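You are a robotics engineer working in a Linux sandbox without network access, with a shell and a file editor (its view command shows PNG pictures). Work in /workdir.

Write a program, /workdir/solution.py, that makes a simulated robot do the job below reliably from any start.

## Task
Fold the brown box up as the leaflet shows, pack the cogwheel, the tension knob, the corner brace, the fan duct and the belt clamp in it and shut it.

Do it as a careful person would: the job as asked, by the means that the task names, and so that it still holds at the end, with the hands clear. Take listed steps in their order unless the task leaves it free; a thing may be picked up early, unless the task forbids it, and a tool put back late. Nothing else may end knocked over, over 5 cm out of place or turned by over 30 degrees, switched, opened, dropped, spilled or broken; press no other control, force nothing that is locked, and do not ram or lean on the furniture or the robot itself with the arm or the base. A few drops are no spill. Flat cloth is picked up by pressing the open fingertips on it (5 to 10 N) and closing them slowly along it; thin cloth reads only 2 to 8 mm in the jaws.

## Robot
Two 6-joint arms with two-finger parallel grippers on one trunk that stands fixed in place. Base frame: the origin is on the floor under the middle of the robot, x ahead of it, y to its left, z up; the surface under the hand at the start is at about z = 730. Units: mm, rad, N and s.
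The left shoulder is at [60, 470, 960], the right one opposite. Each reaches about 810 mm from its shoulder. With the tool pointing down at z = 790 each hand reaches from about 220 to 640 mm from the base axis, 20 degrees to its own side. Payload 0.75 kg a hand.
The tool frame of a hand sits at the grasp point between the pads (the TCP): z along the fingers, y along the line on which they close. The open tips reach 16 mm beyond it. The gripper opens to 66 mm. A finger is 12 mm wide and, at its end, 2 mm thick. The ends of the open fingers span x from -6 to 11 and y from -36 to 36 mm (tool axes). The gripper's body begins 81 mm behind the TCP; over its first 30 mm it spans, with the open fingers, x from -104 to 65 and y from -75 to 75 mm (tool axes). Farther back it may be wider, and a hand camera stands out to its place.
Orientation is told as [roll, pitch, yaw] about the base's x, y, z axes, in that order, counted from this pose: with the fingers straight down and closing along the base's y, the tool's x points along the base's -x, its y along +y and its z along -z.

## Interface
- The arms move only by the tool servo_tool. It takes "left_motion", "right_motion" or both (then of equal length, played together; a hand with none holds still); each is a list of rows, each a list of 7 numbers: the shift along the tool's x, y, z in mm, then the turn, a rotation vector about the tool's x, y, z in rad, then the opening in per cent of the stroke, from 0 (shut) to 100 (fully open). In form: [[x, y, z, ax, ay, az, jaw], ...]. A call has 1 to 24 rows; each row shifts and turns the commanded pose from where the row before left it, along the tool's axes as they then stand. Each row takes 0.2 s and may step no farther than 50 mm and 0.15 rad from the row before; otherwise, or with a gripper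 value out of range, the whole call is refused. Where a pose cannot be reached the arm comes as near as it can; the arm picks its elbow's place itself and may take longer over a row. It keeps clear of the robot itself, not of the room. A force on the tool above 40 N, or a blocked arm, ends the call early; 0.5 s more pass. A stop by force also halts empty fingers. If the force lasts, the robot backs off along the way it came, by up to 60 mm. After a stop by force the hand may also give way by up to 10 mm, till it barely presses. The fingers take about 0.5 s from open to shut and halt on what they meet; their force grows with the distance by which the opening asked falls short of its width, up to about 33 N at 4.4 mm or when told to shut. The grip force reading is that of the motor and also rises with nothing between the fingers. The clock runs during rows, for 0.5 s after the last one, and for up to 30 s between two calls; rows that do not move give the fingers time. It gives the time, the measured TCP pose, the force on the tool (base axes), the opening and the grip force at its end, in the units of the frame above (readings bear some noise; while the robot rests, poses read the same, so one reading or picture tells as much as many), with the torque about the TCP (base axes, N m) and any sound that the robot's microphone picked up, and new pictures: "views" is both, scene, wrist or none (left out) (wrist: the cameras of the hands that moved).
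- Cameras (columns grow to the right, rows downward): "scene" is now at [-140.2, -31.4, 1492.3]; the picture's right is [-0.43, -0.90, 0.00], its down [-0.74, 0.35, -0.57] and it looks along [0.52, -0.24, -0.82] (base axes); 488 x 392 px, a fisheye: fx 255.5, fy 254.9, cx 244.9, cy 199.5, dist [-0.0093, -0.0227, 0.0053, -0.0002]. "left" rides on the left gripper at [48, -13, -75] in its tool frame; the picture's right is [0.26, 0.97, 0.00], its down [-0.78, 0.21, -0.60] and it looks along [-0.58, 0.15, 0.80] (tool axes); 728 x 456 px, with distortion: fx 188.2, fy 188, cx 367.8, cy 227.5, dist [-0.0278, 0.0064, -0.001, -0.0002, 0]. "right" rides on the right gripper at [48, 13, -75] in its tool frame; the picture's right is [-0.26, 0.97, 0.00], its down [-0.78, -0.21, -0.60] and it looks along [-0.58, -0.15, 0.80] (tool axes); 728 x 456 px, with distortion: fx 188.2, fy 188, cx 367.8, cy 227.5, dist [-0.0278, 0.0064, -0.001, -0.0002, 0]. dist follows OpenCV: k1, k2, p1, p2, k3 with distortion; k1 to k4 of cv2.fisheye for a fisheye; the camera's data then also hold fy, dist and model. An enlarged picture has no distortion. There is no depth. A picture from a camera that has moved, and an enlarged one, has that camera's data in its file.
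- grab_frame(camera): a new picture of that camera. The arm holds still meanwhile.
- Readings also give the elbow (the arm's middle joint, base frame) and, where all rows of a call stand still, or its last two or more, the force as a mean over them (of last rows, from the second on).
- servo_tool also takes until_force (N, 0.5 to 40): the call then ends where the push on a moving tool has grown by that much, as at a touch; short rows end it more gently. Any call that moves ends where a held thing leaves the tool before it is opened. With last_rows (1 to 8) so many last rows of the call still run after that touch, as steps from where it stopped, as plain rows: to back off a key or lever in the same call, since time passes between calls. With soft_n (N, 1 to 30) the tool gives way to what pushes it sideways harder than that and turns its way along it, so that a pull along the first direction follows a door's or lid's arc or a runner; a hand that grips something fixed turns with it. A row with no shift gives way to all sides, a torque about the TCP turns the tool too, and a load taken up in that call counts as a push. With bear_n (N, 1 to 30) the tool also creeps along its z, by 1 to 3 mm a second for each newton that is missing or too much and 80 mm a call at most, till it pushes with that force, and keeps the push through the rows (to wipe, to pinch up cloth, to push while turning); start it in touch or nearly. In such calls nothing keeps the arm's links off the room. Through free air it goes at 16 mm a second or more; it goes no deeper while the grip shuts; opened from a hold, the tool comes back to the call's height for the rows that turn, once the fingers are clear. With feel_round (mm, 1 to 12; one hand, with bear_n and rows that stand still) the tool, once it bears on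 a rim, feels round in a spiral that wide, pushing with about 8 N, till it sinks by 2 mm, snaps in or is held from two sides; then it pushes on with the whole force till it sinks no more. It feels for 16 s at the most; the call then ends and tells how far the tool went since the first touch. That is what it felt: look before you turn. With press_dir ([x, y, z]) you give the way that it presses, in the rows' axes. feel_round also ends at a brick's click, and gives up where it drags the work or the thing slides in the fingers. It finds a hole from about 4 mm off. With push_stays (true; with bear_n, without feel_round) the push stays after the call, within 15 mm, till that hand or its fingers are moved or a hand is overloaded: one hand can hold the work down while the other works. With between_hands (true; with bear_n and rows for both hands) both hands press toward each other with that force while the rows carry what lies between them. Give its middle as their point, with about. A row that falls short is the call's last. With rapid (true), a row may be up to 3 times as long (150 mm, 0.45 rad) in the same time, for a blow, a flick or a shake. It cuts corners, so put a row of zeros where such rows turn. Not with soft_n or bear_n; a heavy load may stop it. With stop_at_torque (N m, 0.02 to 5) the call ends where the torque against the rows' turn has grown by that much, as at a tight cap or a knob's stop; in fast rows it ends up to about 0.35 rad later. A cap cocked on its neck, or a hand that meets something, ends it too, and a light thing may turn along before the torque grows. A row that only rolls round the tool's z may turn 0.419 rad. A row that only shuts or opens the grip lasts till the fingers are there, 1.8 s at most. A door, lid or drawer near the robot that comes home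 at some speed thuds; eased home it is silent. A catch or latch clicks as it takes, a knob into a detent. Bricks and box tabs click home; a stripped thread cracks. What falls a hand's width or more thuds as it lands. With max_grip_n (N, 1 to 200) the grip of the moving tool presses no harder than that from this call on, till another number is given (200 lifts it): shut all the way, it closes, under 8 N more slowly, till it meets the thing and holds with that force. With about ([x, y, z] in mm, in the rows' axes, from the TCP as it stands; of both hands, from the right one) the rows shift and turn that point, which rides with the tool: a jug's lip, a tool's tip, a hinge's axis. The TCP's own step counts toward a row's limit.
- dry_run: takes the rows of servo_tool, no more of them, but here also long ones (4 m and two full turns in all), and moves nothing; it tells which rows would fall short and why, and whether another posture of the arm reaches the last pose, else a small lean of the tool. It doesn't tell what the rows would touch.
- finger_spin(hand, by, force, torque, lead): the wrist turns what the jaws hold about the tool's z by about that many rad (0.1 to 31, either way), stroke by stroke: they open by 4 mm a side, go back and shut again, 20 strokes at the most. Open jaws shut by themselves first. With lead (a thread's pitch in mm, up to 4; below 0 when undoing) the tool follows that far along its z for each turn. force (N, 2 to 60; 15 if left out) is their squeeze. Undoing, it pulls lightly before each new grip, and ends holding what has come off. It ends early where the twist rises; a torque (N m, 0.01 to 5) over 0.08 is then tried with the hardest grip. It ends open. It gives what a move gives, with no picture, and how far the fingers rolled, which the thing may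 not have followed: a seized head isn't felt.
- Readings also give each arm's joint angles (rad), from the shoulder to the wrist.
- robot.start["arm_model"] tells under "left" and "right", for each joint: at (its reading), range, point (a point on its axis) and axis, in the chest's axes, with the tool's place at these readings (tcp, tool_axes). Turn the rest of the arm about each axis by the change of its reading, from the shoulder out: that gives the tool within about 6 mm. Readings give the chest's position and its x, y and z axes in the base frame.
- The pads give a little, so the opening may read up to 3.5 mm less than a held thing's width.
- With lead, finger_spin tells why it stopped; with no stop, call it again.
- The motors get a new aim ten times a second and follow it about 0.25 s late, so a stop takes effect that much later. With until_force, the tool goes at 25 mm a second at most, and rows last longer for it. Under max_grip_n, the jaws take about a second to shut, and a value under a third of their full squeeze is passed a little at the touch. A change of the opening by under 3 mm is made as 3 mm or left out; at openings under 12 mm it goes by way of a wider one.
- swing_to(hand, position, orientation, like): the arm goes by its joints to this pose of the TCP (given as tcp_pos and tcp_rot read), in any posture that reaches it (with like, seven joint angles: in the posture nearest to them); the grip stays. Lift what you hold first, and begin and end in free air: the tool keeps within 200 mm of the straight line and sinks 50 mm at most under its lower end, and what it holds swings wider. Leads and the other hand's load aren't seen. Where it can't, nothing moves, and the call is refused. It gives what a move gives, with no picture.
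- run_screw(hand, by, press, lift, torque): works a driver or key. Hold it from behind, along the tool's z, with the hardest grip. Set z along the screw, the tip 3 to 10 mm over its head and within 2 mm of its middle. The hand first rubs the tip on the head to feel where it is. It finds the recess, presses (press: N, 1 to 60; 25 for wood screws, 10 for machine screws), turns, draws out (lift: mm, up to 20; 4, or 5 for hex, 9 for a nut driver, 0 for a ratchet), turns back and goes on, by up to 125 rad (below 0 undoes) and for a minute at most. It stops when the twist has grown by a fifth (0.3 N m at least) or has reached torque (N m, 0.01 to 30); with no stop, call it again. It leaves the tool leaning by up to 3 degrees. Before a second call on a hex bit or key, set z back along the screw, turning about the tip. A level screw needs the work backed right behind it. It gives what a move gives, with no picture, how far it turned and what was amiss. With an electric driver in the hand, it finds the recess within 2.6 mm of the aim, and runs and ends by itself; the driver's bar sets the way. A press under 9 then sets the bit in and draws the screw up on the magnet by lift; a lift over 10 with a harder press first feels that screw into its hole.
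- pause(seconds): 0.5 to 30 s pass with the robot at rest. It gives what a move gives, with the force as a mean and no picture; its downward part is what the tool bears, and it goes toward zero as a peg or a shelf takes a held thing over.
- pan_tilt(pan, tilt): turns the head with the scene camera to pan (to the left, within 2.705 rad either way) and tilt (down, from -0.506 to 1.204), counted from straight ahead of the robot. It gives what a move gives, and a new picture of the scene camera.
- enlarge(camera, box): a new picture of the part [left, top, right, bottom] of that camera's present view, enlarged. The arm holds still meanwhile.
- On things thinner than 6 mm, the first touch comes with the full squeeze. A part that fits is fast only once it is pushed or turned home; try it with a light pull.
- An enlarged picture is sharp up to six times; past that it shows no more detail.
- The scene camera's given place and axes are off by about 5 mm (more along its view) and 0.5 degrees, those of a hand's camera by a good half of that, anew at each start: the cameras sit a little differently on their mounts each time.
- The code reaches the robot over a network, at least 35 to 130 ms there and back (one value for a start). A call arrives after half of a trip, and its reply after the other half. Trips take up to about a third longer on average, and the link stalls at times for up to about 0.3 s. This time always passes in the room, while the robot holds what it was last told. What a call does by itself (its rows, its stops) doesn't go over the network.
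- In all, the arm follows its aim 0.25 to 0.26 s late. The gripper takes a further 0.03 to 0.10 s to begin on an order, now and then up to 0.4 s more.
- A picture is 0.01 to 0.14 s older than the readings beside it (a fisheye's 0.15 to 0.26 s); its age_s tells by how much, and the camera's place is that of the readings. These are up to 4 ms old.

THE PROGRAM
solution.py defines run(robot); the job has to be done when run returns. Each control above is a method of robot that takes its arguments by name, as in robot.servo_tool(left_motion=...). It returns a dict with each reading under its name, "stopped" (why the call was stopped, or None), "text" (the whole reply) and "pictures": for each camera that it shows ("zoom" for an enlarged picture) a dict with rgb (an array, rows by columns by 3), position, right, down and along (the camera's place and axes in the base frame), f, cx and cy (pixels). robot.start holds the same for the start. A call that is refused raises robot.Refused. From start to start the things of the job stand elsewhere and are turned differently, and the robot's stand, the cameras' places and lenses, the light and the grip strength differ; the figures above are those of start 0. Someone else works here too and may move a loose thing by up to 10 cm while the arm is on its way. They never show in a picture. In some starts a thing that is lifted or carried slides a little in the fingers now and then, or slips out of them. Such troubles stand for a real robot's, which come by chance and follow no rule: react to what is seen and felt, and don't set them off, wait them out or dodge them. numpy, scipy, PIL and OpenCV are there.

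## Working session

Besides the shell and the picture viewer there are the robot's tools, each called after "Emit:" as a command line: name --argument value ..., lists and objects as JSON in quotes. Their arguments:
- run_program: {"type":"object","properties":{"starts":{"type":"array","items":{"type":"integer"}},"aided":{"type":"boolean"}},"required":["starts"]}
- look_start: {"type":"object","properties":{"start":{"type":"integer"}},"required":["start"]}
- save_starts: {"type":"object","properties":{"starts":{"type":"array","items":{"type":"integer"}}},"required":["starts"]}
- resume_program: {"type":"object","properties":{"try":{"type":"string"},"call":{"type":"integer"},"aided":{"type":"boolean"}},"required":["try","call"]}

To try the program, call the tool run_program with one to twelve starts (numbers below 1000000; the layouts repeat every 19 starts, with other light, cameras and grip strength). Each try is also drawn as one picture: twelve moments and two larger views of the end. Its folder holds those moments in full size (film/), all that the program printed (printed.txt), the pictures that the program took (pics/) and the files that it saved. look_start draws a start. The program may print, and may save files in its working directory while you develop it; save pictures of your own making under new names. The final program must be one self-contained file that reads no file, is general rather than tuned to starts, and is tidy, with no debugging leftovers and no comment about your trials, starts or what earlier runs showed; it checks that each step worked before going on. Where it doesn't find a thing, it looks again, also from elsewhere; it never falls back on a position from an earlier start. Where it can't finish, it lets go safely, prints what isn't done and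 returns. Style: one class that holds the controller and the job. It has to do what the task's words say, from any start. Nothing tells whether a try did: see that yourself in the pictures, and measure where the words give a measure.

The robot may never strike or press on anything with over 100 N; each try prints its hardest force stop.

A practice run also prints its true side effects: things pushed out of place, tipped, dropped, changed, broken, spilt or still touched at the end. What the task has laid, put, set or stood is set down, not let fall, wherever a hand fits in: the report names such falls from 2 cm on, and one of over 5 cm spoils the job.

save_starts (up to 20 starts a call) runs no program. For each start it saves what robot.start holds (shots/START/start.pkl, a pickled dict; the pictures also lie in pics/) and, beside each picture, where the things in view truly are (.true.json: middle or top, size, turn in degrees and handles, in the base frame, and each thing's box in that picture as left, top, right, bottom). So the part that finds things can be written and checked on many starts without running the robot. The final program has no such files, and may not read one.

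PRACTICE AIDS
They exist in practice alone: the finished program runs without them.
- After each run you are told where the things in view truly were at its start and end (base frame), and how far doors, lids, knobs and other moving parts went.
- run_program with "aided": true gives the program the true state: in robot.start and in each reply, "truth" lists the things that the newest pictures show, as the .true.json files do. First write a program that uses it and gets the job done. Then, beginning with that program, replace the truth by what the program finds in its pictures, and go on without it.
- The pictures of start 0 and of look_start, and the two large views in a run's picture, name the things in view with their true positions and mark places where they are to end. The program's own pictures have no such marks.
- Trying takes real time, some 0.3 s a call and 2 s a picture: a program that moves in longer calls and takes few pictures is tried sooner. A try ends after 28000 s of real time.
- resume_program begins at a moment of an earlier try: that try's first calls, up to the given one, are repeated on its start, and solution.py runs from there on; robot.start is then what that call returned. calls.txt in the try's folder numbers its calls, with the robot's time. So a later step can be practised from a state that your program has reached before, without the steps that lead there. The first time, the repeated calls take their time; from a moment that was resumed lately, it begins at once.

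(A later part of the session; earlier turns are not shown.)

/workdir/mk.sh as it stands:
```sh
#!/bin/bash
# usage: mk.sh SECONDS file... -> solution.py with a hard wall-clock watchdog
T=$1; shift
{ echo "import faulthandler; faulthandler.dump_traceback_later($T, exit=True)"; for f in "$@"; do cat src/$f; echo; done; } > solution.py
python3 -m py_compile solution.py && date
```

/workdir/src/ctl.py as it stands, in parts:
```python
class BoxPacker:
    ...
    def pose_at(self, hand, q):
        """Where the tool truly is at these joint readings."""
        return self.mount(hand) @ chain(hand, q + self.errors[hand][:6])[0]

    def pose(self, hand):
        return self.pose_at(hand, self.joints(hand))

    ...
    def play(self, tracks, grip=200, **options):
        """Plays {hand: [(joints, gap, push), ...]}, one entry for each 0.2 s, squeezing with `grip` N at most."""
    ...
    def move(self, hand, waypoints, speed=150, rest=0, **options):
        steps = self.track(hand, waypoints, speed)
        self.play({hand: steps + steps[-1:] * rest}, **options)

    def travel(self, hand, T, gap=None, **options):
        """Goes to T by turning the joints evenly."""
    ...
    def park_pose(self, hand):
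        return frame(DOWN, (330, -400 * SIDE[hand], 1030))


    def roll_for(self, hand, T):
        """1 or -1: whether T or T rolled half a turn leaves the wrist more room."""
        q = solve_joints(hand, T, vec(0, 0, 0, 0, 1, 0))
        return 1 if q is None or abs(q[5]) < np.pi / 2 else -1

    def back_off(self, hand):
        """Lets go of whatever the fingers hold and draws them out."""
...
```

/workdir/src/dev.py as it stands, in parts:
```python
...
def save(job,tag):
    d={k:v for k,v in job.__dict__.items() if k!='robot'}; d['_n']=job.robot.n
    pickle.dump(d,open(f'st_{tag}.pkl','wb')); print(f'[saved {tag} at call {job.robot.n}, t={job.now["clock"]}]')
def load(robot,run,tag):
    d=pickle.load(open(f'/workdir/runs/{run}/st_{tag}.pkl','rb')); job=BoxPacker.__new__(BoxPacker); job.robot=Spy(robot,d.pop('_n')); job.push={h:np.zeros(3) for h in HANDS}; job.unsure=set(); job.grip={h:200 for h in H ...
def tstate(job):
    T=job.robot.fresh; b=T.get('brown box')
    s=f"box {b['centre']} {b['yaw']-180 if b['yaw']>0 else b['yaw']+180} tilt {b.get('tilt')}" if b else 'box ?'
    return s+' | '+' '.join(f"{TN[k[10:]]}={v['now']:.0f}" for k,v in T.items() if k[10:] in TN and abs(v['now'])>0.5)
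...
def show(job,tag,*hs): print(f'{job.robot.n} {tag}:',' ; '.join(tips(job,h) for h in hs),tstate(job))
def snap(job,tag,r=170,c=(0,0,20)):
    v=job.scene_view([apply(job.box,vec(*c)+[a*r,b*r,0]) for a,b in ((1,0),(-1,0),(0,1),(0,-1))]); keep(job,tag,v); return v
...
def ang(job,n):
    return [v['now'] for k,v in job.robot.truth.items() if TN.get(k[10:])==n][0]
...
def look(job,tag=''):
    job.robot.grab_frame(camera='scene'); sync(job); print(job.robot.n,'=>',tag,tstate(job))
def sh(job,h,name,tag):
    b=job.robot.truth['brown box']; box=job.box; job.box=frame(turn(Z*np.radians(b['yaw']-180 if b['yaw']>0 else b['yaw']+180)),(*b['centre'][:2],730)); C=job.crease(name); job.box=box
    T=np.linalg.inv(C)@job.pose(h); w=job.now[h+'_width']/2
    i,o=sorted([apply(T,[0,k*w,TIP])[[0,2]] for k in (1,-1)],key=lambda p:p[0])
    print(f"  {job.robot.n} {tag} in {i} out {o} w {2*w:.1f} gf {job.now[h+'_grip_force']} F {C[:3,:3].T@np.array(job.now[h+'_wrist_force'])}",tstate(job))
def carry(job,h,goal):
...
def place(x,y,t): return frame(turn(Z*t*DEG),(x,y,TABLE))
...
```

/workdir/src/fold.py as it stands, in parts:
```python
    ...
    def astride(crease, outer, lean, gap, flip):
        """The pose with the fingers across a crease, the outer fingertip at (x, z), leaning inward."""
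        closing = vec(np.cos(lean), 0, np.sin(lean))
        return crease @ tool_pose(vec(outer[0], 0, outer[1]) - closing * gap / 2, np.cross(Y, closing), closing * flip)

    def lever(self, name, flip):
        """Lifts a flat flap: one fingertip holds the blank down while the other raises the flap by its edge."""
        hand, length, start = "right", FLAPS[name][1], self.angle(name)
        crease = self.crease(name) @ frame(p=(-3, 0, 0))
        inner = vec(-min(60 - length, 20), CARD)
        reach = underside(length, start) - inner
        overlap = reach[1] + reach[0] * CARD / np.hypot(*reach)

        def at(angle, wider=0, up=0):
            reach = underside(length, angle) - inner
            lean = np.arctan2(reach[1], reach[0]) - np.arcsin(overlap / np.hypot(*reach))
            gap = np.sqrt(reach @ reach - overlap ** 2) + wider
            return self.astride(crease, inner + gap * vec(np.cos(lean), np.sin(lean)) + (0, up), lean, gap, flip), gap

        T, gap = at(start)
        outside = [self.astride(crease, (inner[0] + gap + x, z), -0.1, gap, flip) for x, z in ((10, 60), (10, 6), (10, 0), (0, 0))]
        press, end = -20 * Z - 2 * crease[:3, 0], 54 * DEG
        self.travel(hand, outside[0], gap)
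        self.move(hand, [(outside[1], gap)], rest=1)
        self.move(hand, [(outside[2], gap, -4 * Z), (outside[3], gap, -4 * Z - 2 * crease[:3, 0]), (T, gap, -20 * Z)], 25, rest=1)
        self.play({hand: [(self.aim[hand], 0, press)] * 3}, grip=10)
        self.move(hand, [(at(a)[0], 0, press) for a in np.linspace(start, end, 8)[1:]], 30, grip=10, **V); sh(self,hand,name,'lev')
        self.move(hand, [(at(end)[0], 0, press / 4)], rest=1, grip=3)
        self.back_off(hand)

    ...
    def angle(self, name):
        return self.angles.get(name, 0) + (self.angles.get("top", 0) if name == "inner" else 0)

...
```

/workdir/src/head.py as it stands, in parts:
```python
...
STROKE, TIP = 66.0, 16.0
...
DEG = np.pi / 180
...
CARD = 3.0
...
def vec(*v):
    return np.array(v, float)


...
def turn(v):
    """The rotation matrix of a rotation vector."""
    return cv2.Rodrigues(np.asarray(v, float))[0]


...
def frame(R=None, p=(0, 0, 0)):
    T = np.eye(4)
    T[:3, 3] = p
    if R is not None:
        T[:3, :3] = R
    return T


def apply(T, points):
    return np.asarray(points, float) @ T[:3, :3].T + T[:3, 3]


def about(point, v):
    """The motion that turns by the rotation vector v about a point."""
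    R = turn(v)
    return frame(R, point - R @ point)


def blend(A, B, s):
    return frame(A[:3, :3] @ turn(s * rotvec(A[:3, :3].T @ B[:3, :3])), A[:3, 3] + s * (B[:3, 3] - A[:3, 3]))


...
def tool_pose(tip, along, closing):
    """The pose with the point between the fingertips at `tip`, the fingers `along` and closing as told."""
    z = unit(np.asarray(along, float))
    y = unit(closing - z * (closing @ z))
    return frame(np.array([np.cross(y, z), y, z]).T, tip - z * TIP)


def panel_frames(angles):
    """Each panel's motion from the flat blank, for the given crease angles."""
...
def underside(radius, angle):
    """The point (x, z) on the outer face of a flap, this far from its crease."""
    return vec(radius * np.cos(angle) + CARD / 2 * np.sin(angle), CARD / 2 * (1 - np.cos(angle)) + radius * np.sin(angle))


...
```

View /workdir/v/a.png

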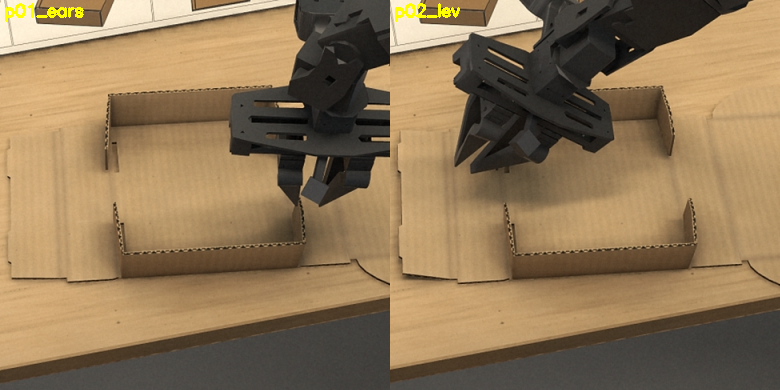

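```bash
cd /workdir
cat > src/roll.py <<'E'

    def drag(self, goal):
        """Slides the box to `goal` with the open fingertips pressed on its base."""
        hand = "right"
        grip = tool_pose(vec(0, -10, CARD), -Z, Y)
        grip = grip @ frame(turn(Z * np.pi * (self.roll_for(hand, self.box @ grip) < 0)))
        T, push = self.box @ grip, -10 * Z
        self.travel(hand, frame(p=(0, 0, 70)) @ T, 56)
        self.move(hand, [(frame(p=(0, 0, 8)) @ T, 56)], 100)
        self.move(hand, [(T, 56), (T, 56, push)], 30)
        self.move(hand, [(blend(self.box, goal, s) @ grip, 56, push) for s in np.linspace(0, 1, 5)[1:]], 60, rest=1)
        self.box = goal
        self.move(hand, [(goal @ grip, 56), (frame(p=(0, 0, 70)) @ goal @ grip, 56)], 100)

    def pin(self, hand, T, gap, force):
        """Sets the fingertips down at T and leaves them pressing."""
        self.travel(hand, frame(p=(0, 0, 70)) @ T, gap)
        self.move(hand, [(frame(p=(0, 0, 8)) @ T, gap)], 100)
        self.move(hand, [(T, gap), (T, gap, -force * Z)], 30, rest=1)

    def unpin(self, hand):
        T = self.pose_at(hand, self.aim[hand])
        self.move(hand, [(T, None), (frame(p=(0, 0, 70)) @ T, None)], 100)

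    def front_crease(self):
        return self.box @ frame(np.array([Y, -X, Z]).T, (0, 81.5, 0))

    def lift_front(self, flip, peak):
        hand, crease, length, gap, lean = "left", self.front_crease(), 94.5, 50, -10 * DEG
        out = crease[:3, 0]

        def at(angle):
            x, z = underside(length, angle)
            share = min(angle / (50 * DEG), 1)
            push = -9 * (1 - 0.7 * share) * out + 3 * min(angle / 0.1, 1) * np.cos(angle) * Z
            return self.astride(crease, (x - 10 * share * np.tan(-lean), z - 10 * share), lean, gap, flip), gap, push

        outside = [self.astride(crease, (length + x, z), lean, gap, flip) for x, z in ((10, 60), (10, 6), (10, 0), (0, 0))]
        self.travel(hand, outside[0], gap)
        self.move(hand, [(outside[1], gap)], rest=1)
        self.move(hand, [(outside[2], gap, -3 * Z), (outside[3], gap, -3 * Z - 3 * out), (outside[3], gap, -2 * Z - 9 * out)], 25, rest=1, **V); sf(self, 'edge')
        for a in np.array_split(np.linspace(0, peak, 13)[1:], 4):
            self.move(hand, [at(b) for b in a], 40, **V); sf(self, 'lift')
        self.now = self.robot.pause(seconds=4)
        T = at(peak)[0]
        self.move(hand, [(frame(p=45 * out + 25 * Z) @ T, gap)], 80)

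    def roll_front(self, flip):
        hand, crease = "left", self.front_crease()
        to_crease = np.linalg.inv(crease) @ self.box

        def on_wall(front, fold, y):
            return apply(to_crease @ panel_frames({"front": front, "top": fold / 2, "inner": fold / 2})["inner"], (0, y, 0))[[0, 2]]

        def inner_at(tip, lean, gap):
            return self.astride(crease, tip + gap * vec(np.cos(lean), np.sin(lean)), lean, gap, flip), gap

        lean, start, fold = -35 * DEG, self.angle("front"), self.angle("inner")
        rise = [inner_at(on_wall(a, fold, 176) + (-1, -14), lean, 14) for a in np.linspace(start, 75 * DEG, 5)]
        first = frame(p=12 * crease[:3, 0]) @ rise[0][0]
        self.travel(hand, frame(p=25 * crease[:3, 0] + 40 * Z) @ first, 14)
        self.move(hand, [(first, 14)], 80)
        self.move(hand, rise, 50, **V); sf(self, 'rise')
        for chunk in ((0, 20, 40), (60, 75, 90), (105, 120), (135, 150), (165, 180)):
            steps = []
            for b in np.radians(chunk):
                tip = on_wall(np.pi / 2, max(b, fold), 164) + (2 * max(np.cos(b), 0), 0)
                gap = np.clip(4 - tip[0] - 3 * max(b / DEG - 150, 0) / 30, 14 if b < 2 else 0, 60)
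                steps.append(inner_at(tip, lean * max(1 - b / (np.pi / 2), 0), gap))
            self.move(hand, steps, 40, **V); sf(self, f'over {chunk[-1]}')
        self.move(hand, [(steps[-1][0], 0)], 40, rest=3, **V); sf(self, 'pinch')
E
cat >> src/dev.py <<'E'
def sf(job,tag,h='left'):
    T=np.linalg.inv(job.front_crease())@job.pose(h); w=job.now[h+'_width']/2
    i,o=sorted([apply(T,[0,k*w,TIP])[[0,2]] for k in (1,-1)],key=lambda p:p[0])
    b=job.robot.truth['brown box']
    print(f"  {job.robot.n} {tag} in {i} out {o} F {job.box[:3,:3].T@np.array(job.now[h+'_wrist_force'])} box {b['centre']} {b['yaw']} {b.get('tilt')}",[round(ang(job,n)) for n in ('front','top','inner','back','lid')],job.now.get('sound',''))
E
cat > src/x10.py <<'E'
def run(robot):
    job=load(robot,'031_start18','ears'); look(job)
    print({k:v['centre'] for k,v in job.robot.truth.items() if k in('cogwheel','tension knob','corner brace','fan duct','belt clamp')})
    job.drag(place(330,-118,10)); look(job,'drag'); save(job,'B')
    job.pin('right',job.box@tool_pose(vec(0,-40,CARD+3),vec(0,np.sin(0.5),-np.cos(0.5)),X),8,16); show(job,'pin','right')
    flip=job.roll_for('left',job.astride(job.front_crease(),(0,20),0,10,1)); print('flip',flip, job.pose('right')[:3,0])
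    job.lift_front(flip,60*DEG); look(job,'lifted'); snap(job,'lifted'); save(job,'lifted')
    job.roll_front(flip); snap(job,'pinch'); print(job.now['text'])
    job.back_off('left'); job.unpin('right'); job.travel('left',job.park_pose('left')); look(job,'end'); snap(job,'end'); save(job,'front')
E
python3 - <<'E'
import numpy as np
exec(open('src/head.py').read())
print(tool_pose(vec(0,-40,CARD+3),vec(0,np.sin(0.5),-np.cos(0.5)),X).round(2))
E
./mk.sh 900 head.py ctl.py see.py fold.py roll.py dev.py x10.py
```

```text
[[ -0.     1.     0.     0.  ]
 [  0.88   0.     0.48 -47.67]
 [  0.48   0.    -0.88  20.04]
 [  0.     0.     0.     1.  ]]
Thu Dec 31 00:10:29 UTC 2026
```

Emit:
resume_program --try "031_start18" --call 100 --aided true

```text
start 18: the program crashed; ended at 319 s after 23 calls; force stops 1, the hardest at 43 N; side effects: spares box is still touched; picture: runs/032_start18/film.png
truly, at the start (base frame, mm): brown box middle [404.0, -144.0, 731.0], turned 170.0 degrees; cogwheel middle [613.0, 172.0, 738.0], turned -156.0 degrees; brown box inside top [404.0, -146.0, 733.0], turned 170.0 degrees; tension knob middle [462.0, 131.0, 738.0], turned 95.0 degrees; corner brace middle [564.0, 105.0, 739.0], turned -170.0 degrees; fan duct middle [473.0, 245.0, 738.0], turned 7.0 degrees; belt clamp middle [398.0, 122.0, 738.0], turned 79.0 degrees; brown box right side middle [297.0, -125.0, 731.0], turned to -0.0 degrees (shut 90.0, open 0.0); top bearing middle [375.0, 360.0, 735.0], turned -90.0 degrees; bed spacer middle [440.0, 375.0, 738.0], turned -90.0 degrees; hand knob middle [315.0, 360.0, 739.0], turned -90.0 degrees; brown box right front ear middle [316.0, -20.0, 731.0], turned to -0.0 degrees (shut 90.0, open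 0.0); brown box front wall middle [423.0, -42.0, 731.0], turned to -0.0 degrees (shut 90.0, open 0.0); brown box right back ear middle [278.0, -227.0, 731.0], turned to 0.0 degrees (shut 90.0, open 0.0); brown box wall top middle [427.0, -16.0, 731.0], turned to -0.0 degrees (shut 90.0, open 0.0); brown box back wall middle [386.0, -247.0, 731.0], turned to -0.0 degrees (shut 90.0, open 0.0)
truly, at the end (base frame, mm): brown box middle [335.0, -134.0, 731.0], turned 180.0 degrees; cogwheel middle [613.0, 172.0, 738.0], turned -156.0 degrees; brown box inside top [335.0, -136.0, 733.0], turned 180.0 degrees; tension knob middle [462.0, 131.0, 738.0], turned 95.0 degrees; corner brace middle [564.0, 105.0, 739.0], turned -170.0 degrees; fan duct middle [473.0, 245.0, 738.0], turned 7.0 degrees; belt clamp middle [398.0, 122.0, 738.0], turned 79.0 degrees; brown box inner wall middle [335.0, 21.0, 732.0], turned to -0.0 degrees (shut 90.0, open 0.0); brown box back wall middle [335.0, -239.0, 731.0], turned to 0.0 degrees (shut 90.0, open 0.0); brown box left back ear middle [398.0, -214.0, 756.0], turned to 86.4 degrees (shut 90.0, open 0.0); brown box right back ear middle [272.0, -215.0, 756.0], turned to 84.1 degrees (shut 90.0, open 0.0); brown box wall top middle [335.0, -4.0, 732.0], turned to -0.2 degrees (shut 90.0, open 0.0); brown box right side middle [247.0, -134.0, 754.0], turned to 85.7 degrees (shut 90.0, open 0.0); brown box left side middle [423.0, -135.0, 754.0], turned to 86.3 degrees (shut 90.0, open 0.0); brown box front wall middle [335.0, -30.0, 732.0], turned to 0.1 degrees (shut 90.0, open 0.0); brown box right front ear middle [276.0, -55.0, 756.0], turned to 87.2 degrees (shut 90.0, open 0.0)
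truly, parts that move: brown box right side turns from 90 (shut) to 0 (open) degrees: -0 at the start, -0 to 88.8 on the way, 85.7 at the end; brown box right front ear turns from 90 (shut) to 0 (open) degrees: -0 at the start, -3 to 149.8 on the way, 87.2 at the end; brown box front wall turns from 90 (shut) to 0 (open) degrees: -0 at the start, -0 to 4 on the way, 0.1 at the end; brown box right back ear turns from 90 (shut) to 0 (open) degrees: 0 at the start, -4.6 to 146 on the way, 84.1 at the end; brown box wall top turns from 90 (shut) to 0 (open) degrees: -0 at the start, -0.2 to 4.5 on the way, -0.2 at the end; brown box back wall turns from 90 (shut) to 0 (open) degrees: -0 at the start, -0.7 to 0.1 on the way, 0 at the end; brown box left side turns from 90 (shut) to 0 (open) degrees: 87.1 at the start, 85.4 to 88.1 on the way, 86.3 at the end; brown box inner wall turns from 90 (shut) to 0 (open) degrees: -0 at the start, -0 to 4 on the way, -0 at the end
 tilt 0 | back ear-=84 side-=86 back ear+=86 front ear-=87 side+=86 front ear+=84
{'cogwheel': [613.0, 172.0, 738.0], 'tension knob': [462.0, 131.0, 738.0], 'corner brace': [564.0, 105.0, 739.0], 'fan duct': [473.0, 245.0, 738.0], 'belt clamp': [398.0, 122.0, 738.0]}
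107 => drag box [334.0, -134.0, 732.0] 0.0 tilt 0 | side-=86 front ear-=87 side+=86 front ear+=84 back ear-=84 back ear+=86
[saved B at call 107, t=290.6]
110 pin: r tips [  5.  -39.4   4.8] [ -3.9 -39.4   4.8] w 8.9 gf 0.2 F [ 3.5  2.9 10. ] box [335.0, -134.0, 731.0] 0.0 tilt 0 | back ear-=84 back ear+=86 side-=86 side+=86 front ear-=87 front ear+=84
flip 1 [-0.   0.9  0.5]
  113 edge in [40.3 11.3] out [91.5  1.4] F [-7.4 20.5  1.1] box [335.0, -134.0, 731.0] 180.0 0 [0, 0, 0, 0, 0] 
  114 lift in [39.6 22.7] out [90.6 13.5] F [-1.1 10.4 -5.9] box [335.0, -134.0, 731.0] 180.0 0 [4, 4, 4, 0, 0] 
  115 lift in [23.3 49.8] out [72.3 40. ] F [-1.7  2.2 -5.6] box [335.0, -135.0, 731.0] 180.0 0 [0, 0, 0, 0, 0] 
  116 lift in [ 9.5 73.5] out [58.5 63.4] F [-7.3 13.1  0.3] box [335.0, -135.0, 731.0] 180.0 0 [0, 0, 0, 0, 0] 
  117 lift in [-9.  87.5] out [40.  77.6] F [-9.7 16.6  0.1] box [335.0, -135.0, 731.0] 180.0 0 [0, 0, 0, 0, 0] 
120 => lifted box [335.0, -135.0, 731.0] 0.0 tilt 0 | back ear-=84 back ear+=86 side-=86 side+=86 front ear+=84 front ear-=87
[saved lifted at call 121, t=314.8]
   !! 123 servo_tool stopped in row 3 (left hand): the force on the tool passed its limit at 43 N (the readings are from after the stop); the commanded pose is now the measured one
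Traceback (most recent call last):
  File "solution.py", line 805, in run
    job.roll_front(flip); snap(job,'pinch'); print(job.now['text'])
    ~~~~~~~~~~~~~~^^^^^^
  File "solution.py", line 724, in roll_front
    self.move(hand, [(first, 14)], 80)
    ~~~~~~~~~^^^^^^^^^^^^^^^^^^^^^^^^^
  File "solution.py", line 338, in move
    self.play({hand: steps + steps[-1:] * rest}, **options)
    ~~~~~~~~~^^^^^^^^^^^^^^^^^^^^^^^^^^^^^^^^^^^^^^^^^^^^^^
  File "solution.py", line 316, in play
    raise Stopped(self.now["stopped"] or "out of reach")
<run_path>.Stopped: stopped in row 3 (left hand): the force on the tool passed its limit at 43 N (the readings are from after the stop); the commanded pose is now the measured one
```

```bash
cd /workdir; python3 - <<'E'
s=open('src/fold.py').read()
s=s.replace("""        self.play({hand: [(self.aim[hand], 0, press)] * 3}, grip=10)
        self.move(hand, [(at(a)[0], 0, press) for a in np.linspace(start, end, 8)[1:]], 30, grip=10, **V); sh(self,hand,name,'lev')
""","""        look(self) if 0 else None; sh(self,hand,name,'down')
        self.play({hand: [(self.aim[hand], 0, press)] * 3}, grip=G, **V); sh(self,hand,name,'shut')
        for aa in np.array_split(np.linspace(start, end, 8)[1:], NS):
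            self.move(hand, [(at(a)[0], 0, press) for a in aa], 30, grip=G, **V); sh(self,hand,name,'lev')
""")
s=s.replace("(T, gap, -20 * Z)], 25, rest=1)","(T, gap, -20 * Z)], 25, rest=1, **V)")
open('src/fold.py','w').write(s)
s=open('src/dev.py').read()
s=s.replace("""F {C[:3,:3].T@np.array(job.now[h+'_wrist_force'])}",tstate(job))""","""F {C[:3,:3].T@np.array(job.now[h+'_wrist_force'])} box {b['centre'][:2]}",[round(ang(job,n),1) for n in (('front','top','inner') if name=='inner' else (name,))])""")
s+="G=10; NS=1\n"
open('src/dev.py','w').write(s)
E
cat > src/x11.py <<'E'
NS=7
def run(robot):
    job=load(robot,'032_start18','B'); look(job); h='right'
    n='inner'; flip=job.roll_for(h,job.astride(job.crease(n),(0,20),20*DEG,10,1)); print(flip)
    job.lever(n,flip); look(job,'lever'); save(job,'lev')
E
./mk.sh 900 head.py ctl.py see.py fold.py roll.py dev.py x11.py
```

```text
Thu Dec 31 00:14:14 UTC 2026
```

Emit:
resume_program --try "032_start18" --call 107 --aided true

```text
start 18: the program crashed; ended at 308 s after 13 calls; force stops 0; side effects: none; picture: runs/033_start18/film.png
truly, at the start (base frame, mm): brown box middle [404.0, -144.0, 731.0], turned 170.0 degrees; cogwheel middle [613.0, 172.0, 738.0], turned -156.0 degrees; brown box inside top [404.0, -146.0, 733.0], turned 170.0 degrees; tension knob middle [462.0, 131.0, 738.0], turned 95.0 degrees; corner brace middle [564.0, 105.0, 739.0], turned -170.0 degrees; fan duct middle [473.0, 245.0, 738.0], turned 7.0 degrees; belt clamp middle [398.0, 122.0, 738.0], turned 79.0 degrees; brown box right side middle [297.0, -125.0, 731.0], turned to -0.0 degrees (shut 90.0, open 0.0); top bearing middle [375.0, 360.0, 735.0], turned -90.0 degrees; bed spacer middle [440.0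, 375.0, 738.0], turned -90.0 degrees; hand knob middle [315.0, 360.0, 739.0], turned -90.0 degrees; brown box right front ear middle [316.0, -20.0, 731.0], turned to -0.0 degrees (shut 90.0, open 0.0); brown box front wall middle [423.0, -42.0, 731.0], turned to -0.0 degrees (shut 90.0, open 0.0); brown box right back ear middle [278.0, -227.0, 731.0], turned to 0.0 degrees (shut 90.0, open 0.0); brown box wall top middle [427.0, -16.0, 731.0], turned to -0.0 degrees (shut 90.0, open 0.0); brown box back wall middle [386.0, -247.0, 731.0], turned to -0.0 degrees (shut 90.0, open 0.0)
truly, at the end (base frame, mm): brown box middle [335.0, -144.0, 732.0], turned -179.0 degrees; cogwheel middle [613.0, 172.0, 738.0], turned -156.0 degrees; brown box inside top [335.0, -146.0, 733.0], turned -179.0 degrees; tension knob middle [462.0, 131.0, 738.0], turned 95.0 degrees; corner brace middle [564.0, 105.0, 739.0], turned -170.0 degrees; fan duct middle [473.0, 245.0, 738.0], turned 7.0 degrees; belt clamp middle [398.0, 122.0, 738.0], turned 79.0 degrees; brown box wall top middle [333.0, -14.0, 732.0], turned to 8.9 degrees (shut 90.0, open 0.0); brown box inner wall middle [333.0, 11.0, 737.0], turned to 1.9 degrees (shut 90.0, open 0.0); brown box front wall middle [334.0, -40.0, 732.0], turned to -0.0 degrees (shut 90.0, open 0.0); brown box right front ear middle [274.0, -65.0, 756.0], turned to 87.2 degrees (shut 90.0, open 0.0); brown box left front ear middle [393.0, -62.0, 756.0], turned to 83.8 degrees (shut 90.0, open 0.0); brown box right side middle [247.0, -145.0, 754.0], turned to 85.7 degrees (shut 90.0, open 0.0); brown box left side middle [423.0, -143.0, 754.0], turned to 86.3 degrees (shut 90.0, open 0.0); brown box back wall middle [336.0, -248.0, 731.0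], turned to 0.0 degrees (shut 90.0, open 0.0); hand knob middle [315.0, 360.0, 739.0], turned -90.0 degrees
truly, parts that move: brown box right side turns from 90 (shut) to 0 (open) degrees: -0 at the start, -0 to 85.9 on the way, 85.7 at the end; brown box right front ear turns from 90 (shut) to 0 (open) degrees: -0 at the start, -0 to 87.2 on the way, 87.2 at the end; brown box front wall turns from 90 (shut) to 0 (open) degrees: -0 at the start, -0.1 to 0.4 on the way, -0 at the end; brown box right back ear turns from 90 (shut) to 0 (open) degrees: 0 at the start, 0 to 84.1 on the way, 84.1 at the end; brown box wall top turns from 90 (shut) to 0 (open) degrees: -0 at the start, -0 to 27.3 on the way, 8.9 at the end; brown box back wall turns from 90 (shut) to 0 (open) degrees: -0 at the start, -0 to -0 on the way, 0 at the end; brown box left back ear turns from 90 (shut) to 0 (open) degrees: 86.4 at the start, 86.4 to 86.4 on the way, 86.4 at the end; brown box right lid wing turns from 90 (shut) to 0 (open) degrees: 0.5 at the start, 0.5 to 0.5 on the way, 0.5 at the end
108 =>  box [334.0, -134.0, 732.0] 0.0 tilt 0 | side-=86 front ear-=87 side+=86 front ear+=84 back ear-=84 back ear+=86
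1
  111 down in [-14.4   2.8] out [45.1 -0.1] w 59.6 gf 0.0 F [17.1 -7.2 19.1] box [334.0, -134.0] [-0.0, 0.2, -0.0]
  112 shut in [-14.5   3. ] out [44.6  0.3] w 59.2 gf 8.3 F [23.6 -9.9 17.5] box [335.0, -134.0] [-0.0, 0.3, -0.1]
  113 lev in [-13.5   3.1] out [45.3  5.6] w 58.8 gf 9.5 F [15.7 -5.2 17.7] box [335.0, -136.0] [-0.1, 3.6, 3.2]
  114 lev in [-14.    3.2] out [43.9 11.6] w 58.5 gf 8.1 F [18.  -9.3 19. ] box [335.0, -136.0] [-0.1, 7.4, 6.9]
  115 lev in [-14.1   3.4] out [42.2 17.7] w 58.1 gf 9.3 F [ 19.2 -10.1  17.7] box [335.0, -137.0] [-0.1, 11.3, 10.9]
  116 lev in [-14.7   3. ] out [39.1 23. ] w 57.4 gf 8.3 F [ 16.6 -10.   21.1] box [335.0, -137.0] [-0.1, 15.4, 14.8]
  117 lev in [-13.7   4.3] out [37.  29.6] w 56.6 gf 8.2 F [ 9.  -7.1 23.2] box [335.0, -137.0] [-0.1, 22.5, 14.9]
  118 lev in [-6.4  5.2] out [35.1 32.4] w 49.6 gf 5.7 F [ 9.9 -4.2 16.7] box [335.0, -140.0] [0.0, 27.3, 13.4]
  119 lev in [-2.9  4.8] out [32.8 34.1] w 46.2 gf 8.7 F [12.2 -4.1 17.3] box [335.0, -142.0] [-0.1, 26.5, 17.2]
   !! 120 servo_tool stopped in row 3 (right hand): the held thing left the tool; the commanded pose is now the measured one
Traceback (most recent call last):
  File "solution.py", line 805, in run
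    job.lever(n,flip); look(job,'lever'); save(job,'lev')
    ~~~~~~~~~^^^^^^^^
  File "solution.py", line 593, in lever
    self.move(hand, [(at(end)[0], 0, press / 4)], rest=1, grip=3)
    ~~~~~~~~~^^^^^^^^^^^^^^^^^^^^^^^^^^^^^^^^^^^^^^^^^^^^^^^^^^^^
  File "solution.py", line 338, in move
    self.play({hand: steps + steps[-1:] * rest}, **options)
    ~~~~~~~~~^^^^^^^^^^^^^^^^^^^^^^^^^^^^^^^^^^^^^^^^^^^^^^
  File "solution.py", line 316, in play
    raise Stopped(self.now["stopped"] or "out of reach")
<run_path>.Stopped: stopped in row 3 (right hand): the held thing left the tool; the commanded pose is now the measured one
```

```bash
cd /workdir
python3 - <<'E'
s=open('src/roll.py').read()
a=s.index('    def lift_front'); b=s.index('    def roll_front')
s=s[:a]+'''    def lift_front(self, flip, peak):
        hand, crease, length, gap = "left", self.front_crease(), 94, 56
        out = crease[:3, 0]

        def at(angle, push=13):
            lean = -5 * DEG + angle / 3
            return (self.astride(crease, underside(length - 3 * angle, angle), lean, gap, flip), gap,
                    -push * (out * np.cos(angle) + Z * np.sin(angle)) + 3 * min(angle / 0.1, 1) * Z)

        outside = [self.astride(crease, (length + x, z), -5 * DEG, gap, flip) for x, z in ((10, 60), (10, 6), (10, 0), (0, 0))]
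        self.travel(hand, outside[0], gap)
        self.move(hand, [(outside[1], gap)], rest=1)
        self.move(hand, [(outside[2], gap, -7 * Z), (outside[3], gap, -7 * Z - 3 * out), (outside[3], gap, -6 * Z - 13 * out)], 25, rest=1, **V); sf(self, 'edge')
        for a in np.array_split(np.linspace(0, peak, 13)[1:], 6):
            self.move(hand, [at(b) for b in a], 40, **V); sf(self, 'lift')
        self.now = self.robot.pause(seconds=3)
        T = at(peak * 0.6)[0]
        self.move(hand, [at(peak * 0.8), at(peak * 0.6, 6), (frame(p=25 * out) @ T, gap), (frame(p=25 * out + 50 * Z) @ T, gap)], 60)

'''+s[b:]
s=s.replace("lean, 14) for a in","lean, 4) for a in").replace("@ first, 14)","@ first, 4)").replace("[(first, 14)]","[(first, 4)]").replace("14 if b < 2 else 0, 60","4, 60")
open('src/roll.py','w').write(s)
E
cat > src/x10.py <<'E'
def run(robot):
    job=load(robot,'032_start18','B'); look(job)
    job.pin('right',job.box@tool_pose(vec(0,-40,CARD+3),vec(0,np.sin(0.5),-np.cos(0.5)),X),8,18); show(job,'pin','right')
    flip=job.roll_for('left',job.astride(job.front_crease(),(0,20),0,10,1))
    job.lift_front(flip,48*DEG); look(job,'lifted'); snap(job,'lifted'); save(job,'lifted')
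    if job.angle('front')<8*DEG: return
    job.roll_front(flip); snap(job,'pinch'); print(job.now['text'][:200])
    job.back_off('left'); job.unpin('right'); job.travel('left',job.park_pose('left')); look(job,'end'); snap(job,'end'); save(job,'front')
E
./mk.sh 900 head.py ctl.py see.py fold.py roll.py dev.py x10.py
```

```text
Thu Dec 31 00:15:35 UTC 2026
```

Emit:
resume_program --try "032_start18" --call 107 --aided true

```text
start 18: the program ran to its end; ended at 318 s after 17 calls; force stops 0; side effects: spares box is still touched; picture: runs/034_start18/film.png
truly, at the start (base frame, mm): brown box middle [404.0, -144.0, 731.0], turned 170.0 degrees; cogwheel middle [613.0, 172.0, 738.0], turned -156.0 degrees; brown box inside top [404.0, -146.0, 733.0], turned 170.0 degrees; tension knob middle [462.0, 131.0, 738.0], turned 95.0 degrees; corner brace middle [564.0, 105.0, 739.0], turned -170.0 degrees; fan duct middle [473.0, 245.0, 738.0], turned 7.0 degrees; belt clamp middle [398.0, 122.0, 738.0], turned 79.0 degrees; brown box right side middle [297.0, -125.0, 731.0], turned to -0.0 degrees (shut 90.0, open 0.0); top bearing middle [375.0, 360.0, 735.0], turned -90.0 degrees; bed spacer middle [440.0, 375.0, 738.0], turned -90.0 degrees; hand knob middle [315.0, 360.0, 739.0], turned -90.0 degrees; brown box right front ear middle [316.0, -20.0, 731.0], turned to -0.0 degrees (shut 90.0, open 0.0); brown box front wall middle [423.0, -42.0, 731.0], turned to -0.0 degrees (shut 90.0, open 0.0); brown box right back ear middle [278.0, -227.0, 731.0], turned to 0.0 degrees (shut 90.0, open 0.0); brown box wall top middle [427.0, -16.0, 731.0], turned to -0.0 degrees (shut 90.0, open 0.0); brown box back wall middle [386.0,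 -247.0, 731.0], turned to -0.0 degrees (shut 90.0, open 0.0)
truly, at the end (base frame, mm): brown box middle [336.0, -140.0, 731.0], turned 179.0 degrees; brown box inside top [336.0, -141.0, 733.0], turned 179.0 degrees; tension knob middle [462.0, 131.0, 738.0], turned 95.0 degrees; fan duct middle [473.0, 245.0, 738.0], turned 7.0 degrees; belt clamp middle [398.0, 122.0, 738.0], turned 79.0 degrees; brown box back wall middle [335.0, -244.0, 732.0], turned to 0.0 degrees (shut 90.0, open 0.0); brown box left back ear middle [398.0, -220.0, 756.0], turned to 86.4 degrees (shut 90.0, open 0.0); brown box right back ear middle [272.0, -220.0, 756.0], turned to 84.1 degrees (shut 90.0, open 0.0); brown box left side middle [424.0, -141.0, 754.0], turned to 86.3 degrees (shut 90.0, open 0.0); brown box right side middle [248.0, -139.0, 754.0], turned to 85.7 degrees (shut 90.0, open 0.0); brown box inner wall middle [337.0, 16.0, 732.0], turned to -1.4 degrees (shut 90.0, open 0.0); brown box wall top middle [337.0, -10.0, 732.0], turned to 2.5 degrees (shut 90.0, open 0.0); brown box front wall middle [337.0, -35.0, 732.0], turned to 0.0 degrees (shut 90.0, open 0.0); brown box right front ear middle [277.0, -59.0, 756.0], turned to 87.1 degrees (shut 90.0, open 0.0); brown box left front ear middle [396.0, -59.0, 756.0], turned to 83.8 degrees (shut 90.0, open 0.0); brown box lid middle [334.0, -343.0, 732.0], turned to -0.0 degrees (shut 90.0, open 0.0)
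truly, parts that move: brown box right side turns from 90 (shut) to 0 (open) degrees: -0 at the start, -0 to 85.7 on the way, 85.7 at the end; brown box right front ear turns from 90 (shut) to 0 (open) degrees: -0 at the start, -0 to 87.2 on the way, 87.1 at the end; brown box front wall turns from 90 (shut) to 0 (open) degrees: -0 at the start, -0 to 8.8 on the way, 0 at the end; brown box right back ear turns from 90 (shut) to 0 (open) degrees: 0 at the start, 0 to 84.1 on the way, 84.1 at the end; brown box wall top turns from 90 (shut) to 0 (open) degrees: -0 at the start, -0.1 to 16.5 on the way, 2.5 at the end; brown box back wall turns from 90 (shut) to 0 (open) degrees: -0 at the start, -0 to -0 on the way, 0 at the end; brown box left side turns from 90 (shut) to 0 (open) degrees: 86.3 at the start, 86.3 to 86.3 on the way, 86.3 at the end; brown box left front ear turns from 90 (shut) to 0 (open) degrees: 83.8 at the start, 83.8 to 83.8 on the way, 83.8 at the end
108 =>  box [334.0, -134.0, 732.0] 0.0 tilt 0 | side-=86 front ear-=87 side+=86 front ear+=84 back ear-=84 back ear+=86
111 pin: r tips [  5.3 -39.4   4.7] [ -3.6 -39.3   4.6] w 8.9 gf 0.1 F [ 3.5  3.3 12.8] box [334.0, -134.0, 731.0] 0.0 tilt 0 | back ear+=86 back ear-=84 side+=86 side-=86 front ear-=87 front ear+=84
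  114 edge in [31.1  5.9] out [90.3 -0.5] F [-2.7 19.8  5.7] box [335.0, -135.0, 731.0] 180.0 0 [0, 0, 0, 0, 0] 
  115 lift in [25.9 20. ] out [85.3 15. ] F [-6.9 24.5  0.9] box [336.0, -140.0, 731.0] 179.0 0 [4, 6, 5, 0, 0] 
  116 lift in [18.  40.1] out [76.3 36.6] F [-7.  23.8  3.7] box [336.0, -140.0, 731.0] 179.0 0 [9, 16, 14, 0, 0] 
  117 lift in [ 6.4 50.1] out [62.5 48.5] F [-9.2 18.   1.8] box [336.0, -140.0, 731.0] 179.0 0 [0, 2, -1, 0, 0] 
  118 lift in [ 3.4 53.5] out [59.6 55.1] F [-9.8 18.6  1.5] box [336.0, -140.0, 731.0] 179.0 0 [0, 2, -1, 0, 0] 
  119 lift in [-1.9 56.4] out [54.  61.2] F [-10.2  21.3   0.4] box [336.0, -140.0, 731.0] 179.0 0 [0, 2, -1, 0, 0] 
  120 lift in [-7.6 57.7] out [48.  65.7] F [-10.3  23.4   0. ] box [336.0, -140.0, 731.0] 179.0 0 [0, 2, -1, 0, 0] 
123 => lifted box [336.0, -140.0, 731.0] -1.0 tilt 0 | back ear+=86 back ear-=84 side+=86 side-=86 inner=-1 top=2 front ear-=87 front ear+=84
[saved lifted at call 124, t=317.7]
```

```bash
cd /workdir
python3 - <<'E'
s=open('src/roll.py').read()
a=s.index('    def lift_front'); b=s.index('    def roll_front')
s=s[:a]+'''    def on_inner(self, front, fold, y):
        """(x, z) from the front crease of a point on the inner wall's outer face."""
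        return apply(panel_frames({"front": front, "top": fold / 2, "inner": fold / 2})["inner"], (0, y, 0))[1:] - (81.5, 0)

    def lift_front(self, flip):
        hand, crease, gap, lean = "left", self.front_crease(), 56, -40 * DEG
        edge = self.on_inner(self.angle("front"), self.angle("inner"), 176)

        def at(tip):
            return self.astride(crease, tip, lean, gap, flip), gap

        self.travel(hand, at((edge[0] + 15, 60))[0], gap)
        self.move(hand, [at((edge[0] + 10, 8))], rest=1)
        self.move(hand, [at((edge[0] + 8, 1.5)) + (-3 * Z,), at((edge[0] - 0.8 * edge[1] - 2, 1.5))], 25, rest=1, **V); sf(self, 'edge')
        self.move(hand, [at((edge[0] - 17, 22))], 30, **V); sf(self, 'lift')
        for a in np.array_split(np.radians(np.linspace(25, 92, 8)), 4):
            self.move(hand, [at(self.on_inner(b, 22 * DEG, 156)) for b in a], 40, **V); sf(self, 'lift')
        self.now = self.robot.pause(seconds=4)
        self.move(hand, [at(self.on_inner(b * DEG, 22 * DEG, 156)) for b in (70, 50)] + [at((90, 70)), at((100, 120))], 60)

'''+s[b:]
s=s.replace("""        to_crease = np.linalg.inv(crease) @ self.box

        def on_wall(front, fold, y):
            return apply(to_crease @ panel_frames({"front": front, "top": fold / 2, "inner": fold / 2})["inner"], (0, y, 0))[[0, 2]]
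""","").replace("on_wall(","self.on_inner(")
s=s.replace("np.linspace(start, 75 * DEG, 5)","np.linspace(start, 80 * DEG - fold, 4)")
open('src/roll.py','w').write(s)
s=open('src/fold.py').read()
s=s.replace("def lever(self, name, flip):","def lever(self, name, flip, end=54 * DEG):").replace("press, end = -20 * Z - 2 * crease[:3, 0], 54 * DEG","press = -20 * Z - 2 * crease[:3, 0]")
s=s.replace("""        self.move(hand, [(at(end)[0], 0, press / 4)], rest=1, grip=3)
""","""        self.now = self.robot.pause(seconds=3)
        self.move(hand, [(at(end)[0], self.now[hand + "_width"], press / 4)], rest=1, grip=3)
""")
open('src/fold.py','w').write(s)
E
cat > src/x10.py <<'E'
NS=2
def run(robot):
    job=load(robot,'032_start18','B'); look(job); h='right'
    n='inner'; flip=job.roll_for(h,job.astride(job.crease(n),(0,20),20*DEG,10,1))
    job.lever(n,flip,44*DEG); look(job,'lever')
    job.pin('right',job.box@tool_pose(vec(0,-40,CARD+3),vec(0,np.sin(0.5),-np.cos(0.5)),X),8,18); look(job,'pin'); save(job,'pin')
    flip=job.roll_for('left',job.astride(job.front_crease(),(0,20),0,10,1))
    job.lift_front(flip); look(job,'lifted'); snap(job,'lifted'); save(job,'lifted')
    if job.angle('front')<30*DEG: return
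    job.roll_front(flip); snap(job,'pinch'); print(job.now['text'][:200])
    job.back_off('left'); job.unpin('right'); job.travel('left',job.park_pose('left')); look(job,'end'); snap(job,'end'); save(job,'front')
E
./mk.sh 900 head.py ctl.py see.py fold.py roll.py dev.py x10.py
```

```text
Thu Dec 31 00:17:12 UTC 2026
```

Emit:
resume_program --try "032_start18" --call 107 --aided true

```text
start 18: the program crashed; ended at 344 s after 31 calls; force stops 0; side effects: spares box is still touched; spares box inner is still touched; picture: runs/035_start18/film.png
truly, at the start (base frame, mm): brown box middle [404.0, -144.0, 731.0], turned 170.0 degrees; cogwheel middle [613.0, 172.0, 738.0], turned -156.0 degrees; brown box inside top [404.0, -146.0, 733.0], turned 170.0 degrees; tension knob middle [462.0, 131.0, 738.0], turned 95.0 degrees; corner brace middle [564.0, 105.0, 739.0], turned -170.0 degrees; fan duct middle [473.0, 245.0, 738.0], turned 7.0 degrees; belt clamp middle [398.0, 122.0, 738.0], turned 79.0 degrees; brown box right side middle [297.0, -125.0, 731.0], turned to -0.0 degrees (shut 90.0, open 0.0); top bearing middle [375.0, 360.0, 735.0], turned -90.0 degrees; bed spacer middle [440.0, 375.0, 738.0], turned -90.0 degrees; hand knob middle [315.0, 360.0, 739.0], turned -90.0 degrees; brown box right front ear middle [316.0, -20.0, 731.0], turned to -0.0 degrees (shut 90.0, open 0.0); brown box front wall middle [423.0, -42.0, 731.0], turned to -0.0 degrees (shut 90.0, open 0.0); brown box right back ear middle [278.0, -227.0, 731.0], turned to 0.0 degrees (shut 90.0, open 0.0); brown box wall top middle [427.0, -16.0, 731.0], turned to -0.0 degrees (shut 90.0, open 0.0); brown box back wall middle [386.0, -247.0, 731.0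], turned to -0.0 degrees (shut 90.0, open 0.0)
truly, at the end (base frame, mm): brown box middle [334.0, -147.0, 731.0], turned -179.0 degrees; brown box inside top [334.0, -148.0, 733.0], turned -179.0 degrees; tension knob middle [462.0, 131.0, 738.0], turned 95.0 degrees; fan duct middle [473.0, 245.0, 738.0], turned 7.0 degrees; belt clamp middle [398.0, 122.0, 738.0], turned 79.0 degrees; brown box inner wall middle [333.0, -80.0, 802.0], turned to 8.9 degrees (shut 90.0, open 0.0); brown box wall top middle [333.0, -67.0, 780.0], turned to 22.8 degrees (shut 90.0, open 0.0); brown box back wall middle [335.0, -251.0, 731.0], turned to 0.0 degrees (shut 90.0, open 0.0); brown box front wall middle [333.0, -65.0, 754.0], turned to 90.6 degrees (shut 90.0, open 0.0); brown box left back ear middle [398.0, -226.0, 756.0], turned to 86.4 degrees (shut 90.0, open 0.0); brown box right back ear middle [272.0, -228.0, 756.0], turned to 84.1 degrees (shut 90.0, open 0.0); brown box left front ear middle [393.0, -68.0, 756.0], turned to 91.0 degrees (shut 90.0, open 0.0); brown box right front ear middle [273.0, -69.0, 756.0], turned to 90.9 degrees (shut 90.0, open 0.0); brown box left side middle [423.0, -145.0, 754.0], turned to 85.3 degrees (shut 90.0, open 0.0); brown box right side middle [246.0, -148.0, 754.0], turned to 85.6 degrees (shut 90.0, open 0.0); brown box lid middle [337.0, -350.0, 731.0], turned to -0.0 degrees (shut 90.0, open 0.0)
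truly, parts that move: brown box right side turns from 90 (shut) to 0 (open) degrees: -0 at the start, -0 to 85.7 on the way, 85.6 at the end; brown box right front ear turns from 90 (shut) to 0 (open) degrees: -0 at the start, -0 to 90.9 on the way, 90.9 at the end; brown box front wall turns from 90 (shut) to 0 (open) degrees: -0 at the start, -0.1 to 90.6 on the way, 90.6 at the end; brown box right back ear turns from 90 (shut) to 0 (open) degrees: 0 at the start, 0 to 84.1 on the way, 84.1 at the end; brown box wall top turns from 90 (shut) to 0 (open) degrees: -0 at the start, -0 to 25.9 on the way, 22.8 at the end; brown box back wall turns from 90 (shut) to 0 (open) degrees: -0 at the start, -0 to -0 on the way, 0 at the end; brown box left side turns from 90 (shut) to 0 (open) degrees: 86.3 at the start, 85.3 to 86.3 on the way, 85.3 at the end; brown box left front ear turns from 90 (shut) to 0 (open) degrees: 83.8 at the start, 83.8 to 91 on the way, 91 at the end
44.8 -0.3] w 59.2 gf 8.2 F [22.3 -9.  17.8] box [335.0, -134.0] [-0.0, 0.3, -0.1]
  113 lev in [-14.4   3.9] out [41.1 19.7] w 57.7 gf 9.3 F [18.1 -8.6 19.2] box [335.0, -136.0] [-0.1, 12.3, 12.0]
  114 lev in [-8.7  4.3] out [35.2 31.1] w 51.4 gf 6.4 F [ 8.9 -5.5 15.2] box [335.0, -138.0] [-0.0, 25.9, 14.3]
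118 => lever box [334.0, -146.0, 732.0] 1.0 tilt 0 | top=8 inner=-1 front ear+=84 front ear-=87 side+=86 side-=86 back ear+=86 back ear-=84
122 => pin box [334.0, -146.0, 731.0] 1.0 tilt 0 | back ear+=86 back ear-=84 side+=86 side-=86 front ear-=87 front ear+=84
[saved pin at call 122, t=315.4]
  125 edge in [45.7 36. ] out [88.4 -0. ] F [-6.  10.9  8.6] box [334.0, -146.0, 731.0] -179.0 0 [0, 8, -1, 0, 0] 
  126 lift in [36.4 51.4] out [79.6 15.5] F [-1.9  4.1 -6.1] box [334.0, -146.0, 731.0] -179.0 0 [7, 14, 3, 0, 0] 
  127 lift in [16.2 77.7] out [60.  41.8] F [-2.1  5.4 -7.2] box [334.0, -146.0, 731.0] -179.0 0 [24, 20, 7, 0, 0] 
  128 lift in [-3.  94.9] out [40.6 58.8] F [-8.2 14.2  2.9] box [334.0, -146.0, 731.0] -179.0 0 [46, 19, 6, 0, 0] 
  129 lift in [-28.1 106.8] out [15.  70.7] F [-7.6 13.4  4. ] box [334.0, -146.0, 731.0] -179.0 0 [68, 18, 6, 0, 0] 
  130 lift in [-52.1 107.3] out [-8.9 71.3] F [-7.6 14.8  3. ] box [334.0, -146.0, 731.0] -179.0 0 [89, 17, 5, 0, 0] 
133 => lifted box [334.0, -146.0, 731.0] 1.0 tilt 0 | back ear+=86 back ear-=84 inner=2 side+=85 side-=86 top=10 front ear-=90 front ear+=87 front=49
[saved lifted at call 134, t=337.7]
  137 rise in [27.2 74.8] out [31.1 72.1] F [-6.9 12.4  2.8] box [334.0, -146.0, 731.0] -179.0 0 [66, 10, 2, 0, 0] 
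  138 over 40 in [-19.1  79. ] out [ 2.1 71.3] F [-8.7 18.6  4.1] box [334.0, -147.0, 731.0] -179.0 0 [91, 23, 9, 0, 0] 
Traceback (most recent call last):
  File "solution.py", line 807, in run
    job.roll_front(flip); snap(job,'pinch'); print(job.now['text'][:200])
    ~~~~~~~~~~~~~~^^^^^^
  File "solution.py", line 731, in roll_front
    self.move(hand, steps, 40, **V); sf(self, f'over {chunk[-1]}')
    ~~~~~~~~~^^^^^^^^^^^^^^^^^^^^^^
  File "solution.py", line 337, in move
    steps = self.track(hand, waypoints, speed)
  File "solution.py", line 331, in track
    raise Unfinished(f"the {hand} arm does not reach")
<run_path>.Unfinished: the left arm does not reach
```

```bash
cd /workdir
python3 - <<'E'
s=open('src/roll.py').read()
s=s.replace("""            return self.astride(crease, tip + gap * vec(np.cos(lean), np.sin(lean)), lean, gap, flip), gap
""","""            T = self.astride(crease, tip + gap * vec(np.cos(lean), np.sin(lean)), lean, gap, flip)
            return T @ about(Z * TIP, Y * flip * TILT), gap
""")
open('src/roll.py','w').write(s)
E
cat > src/x10.py <<'E'
TILT=0.35
def run(robot):
    global TILT
    job=load(robot,'035_start18','lifted'); look(job); flip=job.roll_for('left',job.astride(job.front_crease(),(0,20),0,10,1))
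    T=job.astride(job.front_crease(),(0,20),0,10,flip)@about(Z*TIP,Y*flip*TILT)
    if T[0,2]<0: TILT=-TILT
    print(TILT,flip,T[:3,0])
    job.roll_front(flip); snap(job,'pinch'); print([l for l in job.now['text'].split('\n') if 'sound' in l or 'click' in l], job.now.keys())
    job.back_off('left'); job.unpin('right'); job.travel('left',job.park_pose('left')); look(job,'end'); snap(job,'end'); save(job,'front')
E
./mk.sh 900 head.py ctl.py see.py fold.py roll.py dev.py x10.py
```

```text
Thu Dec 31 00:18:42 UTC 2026
```

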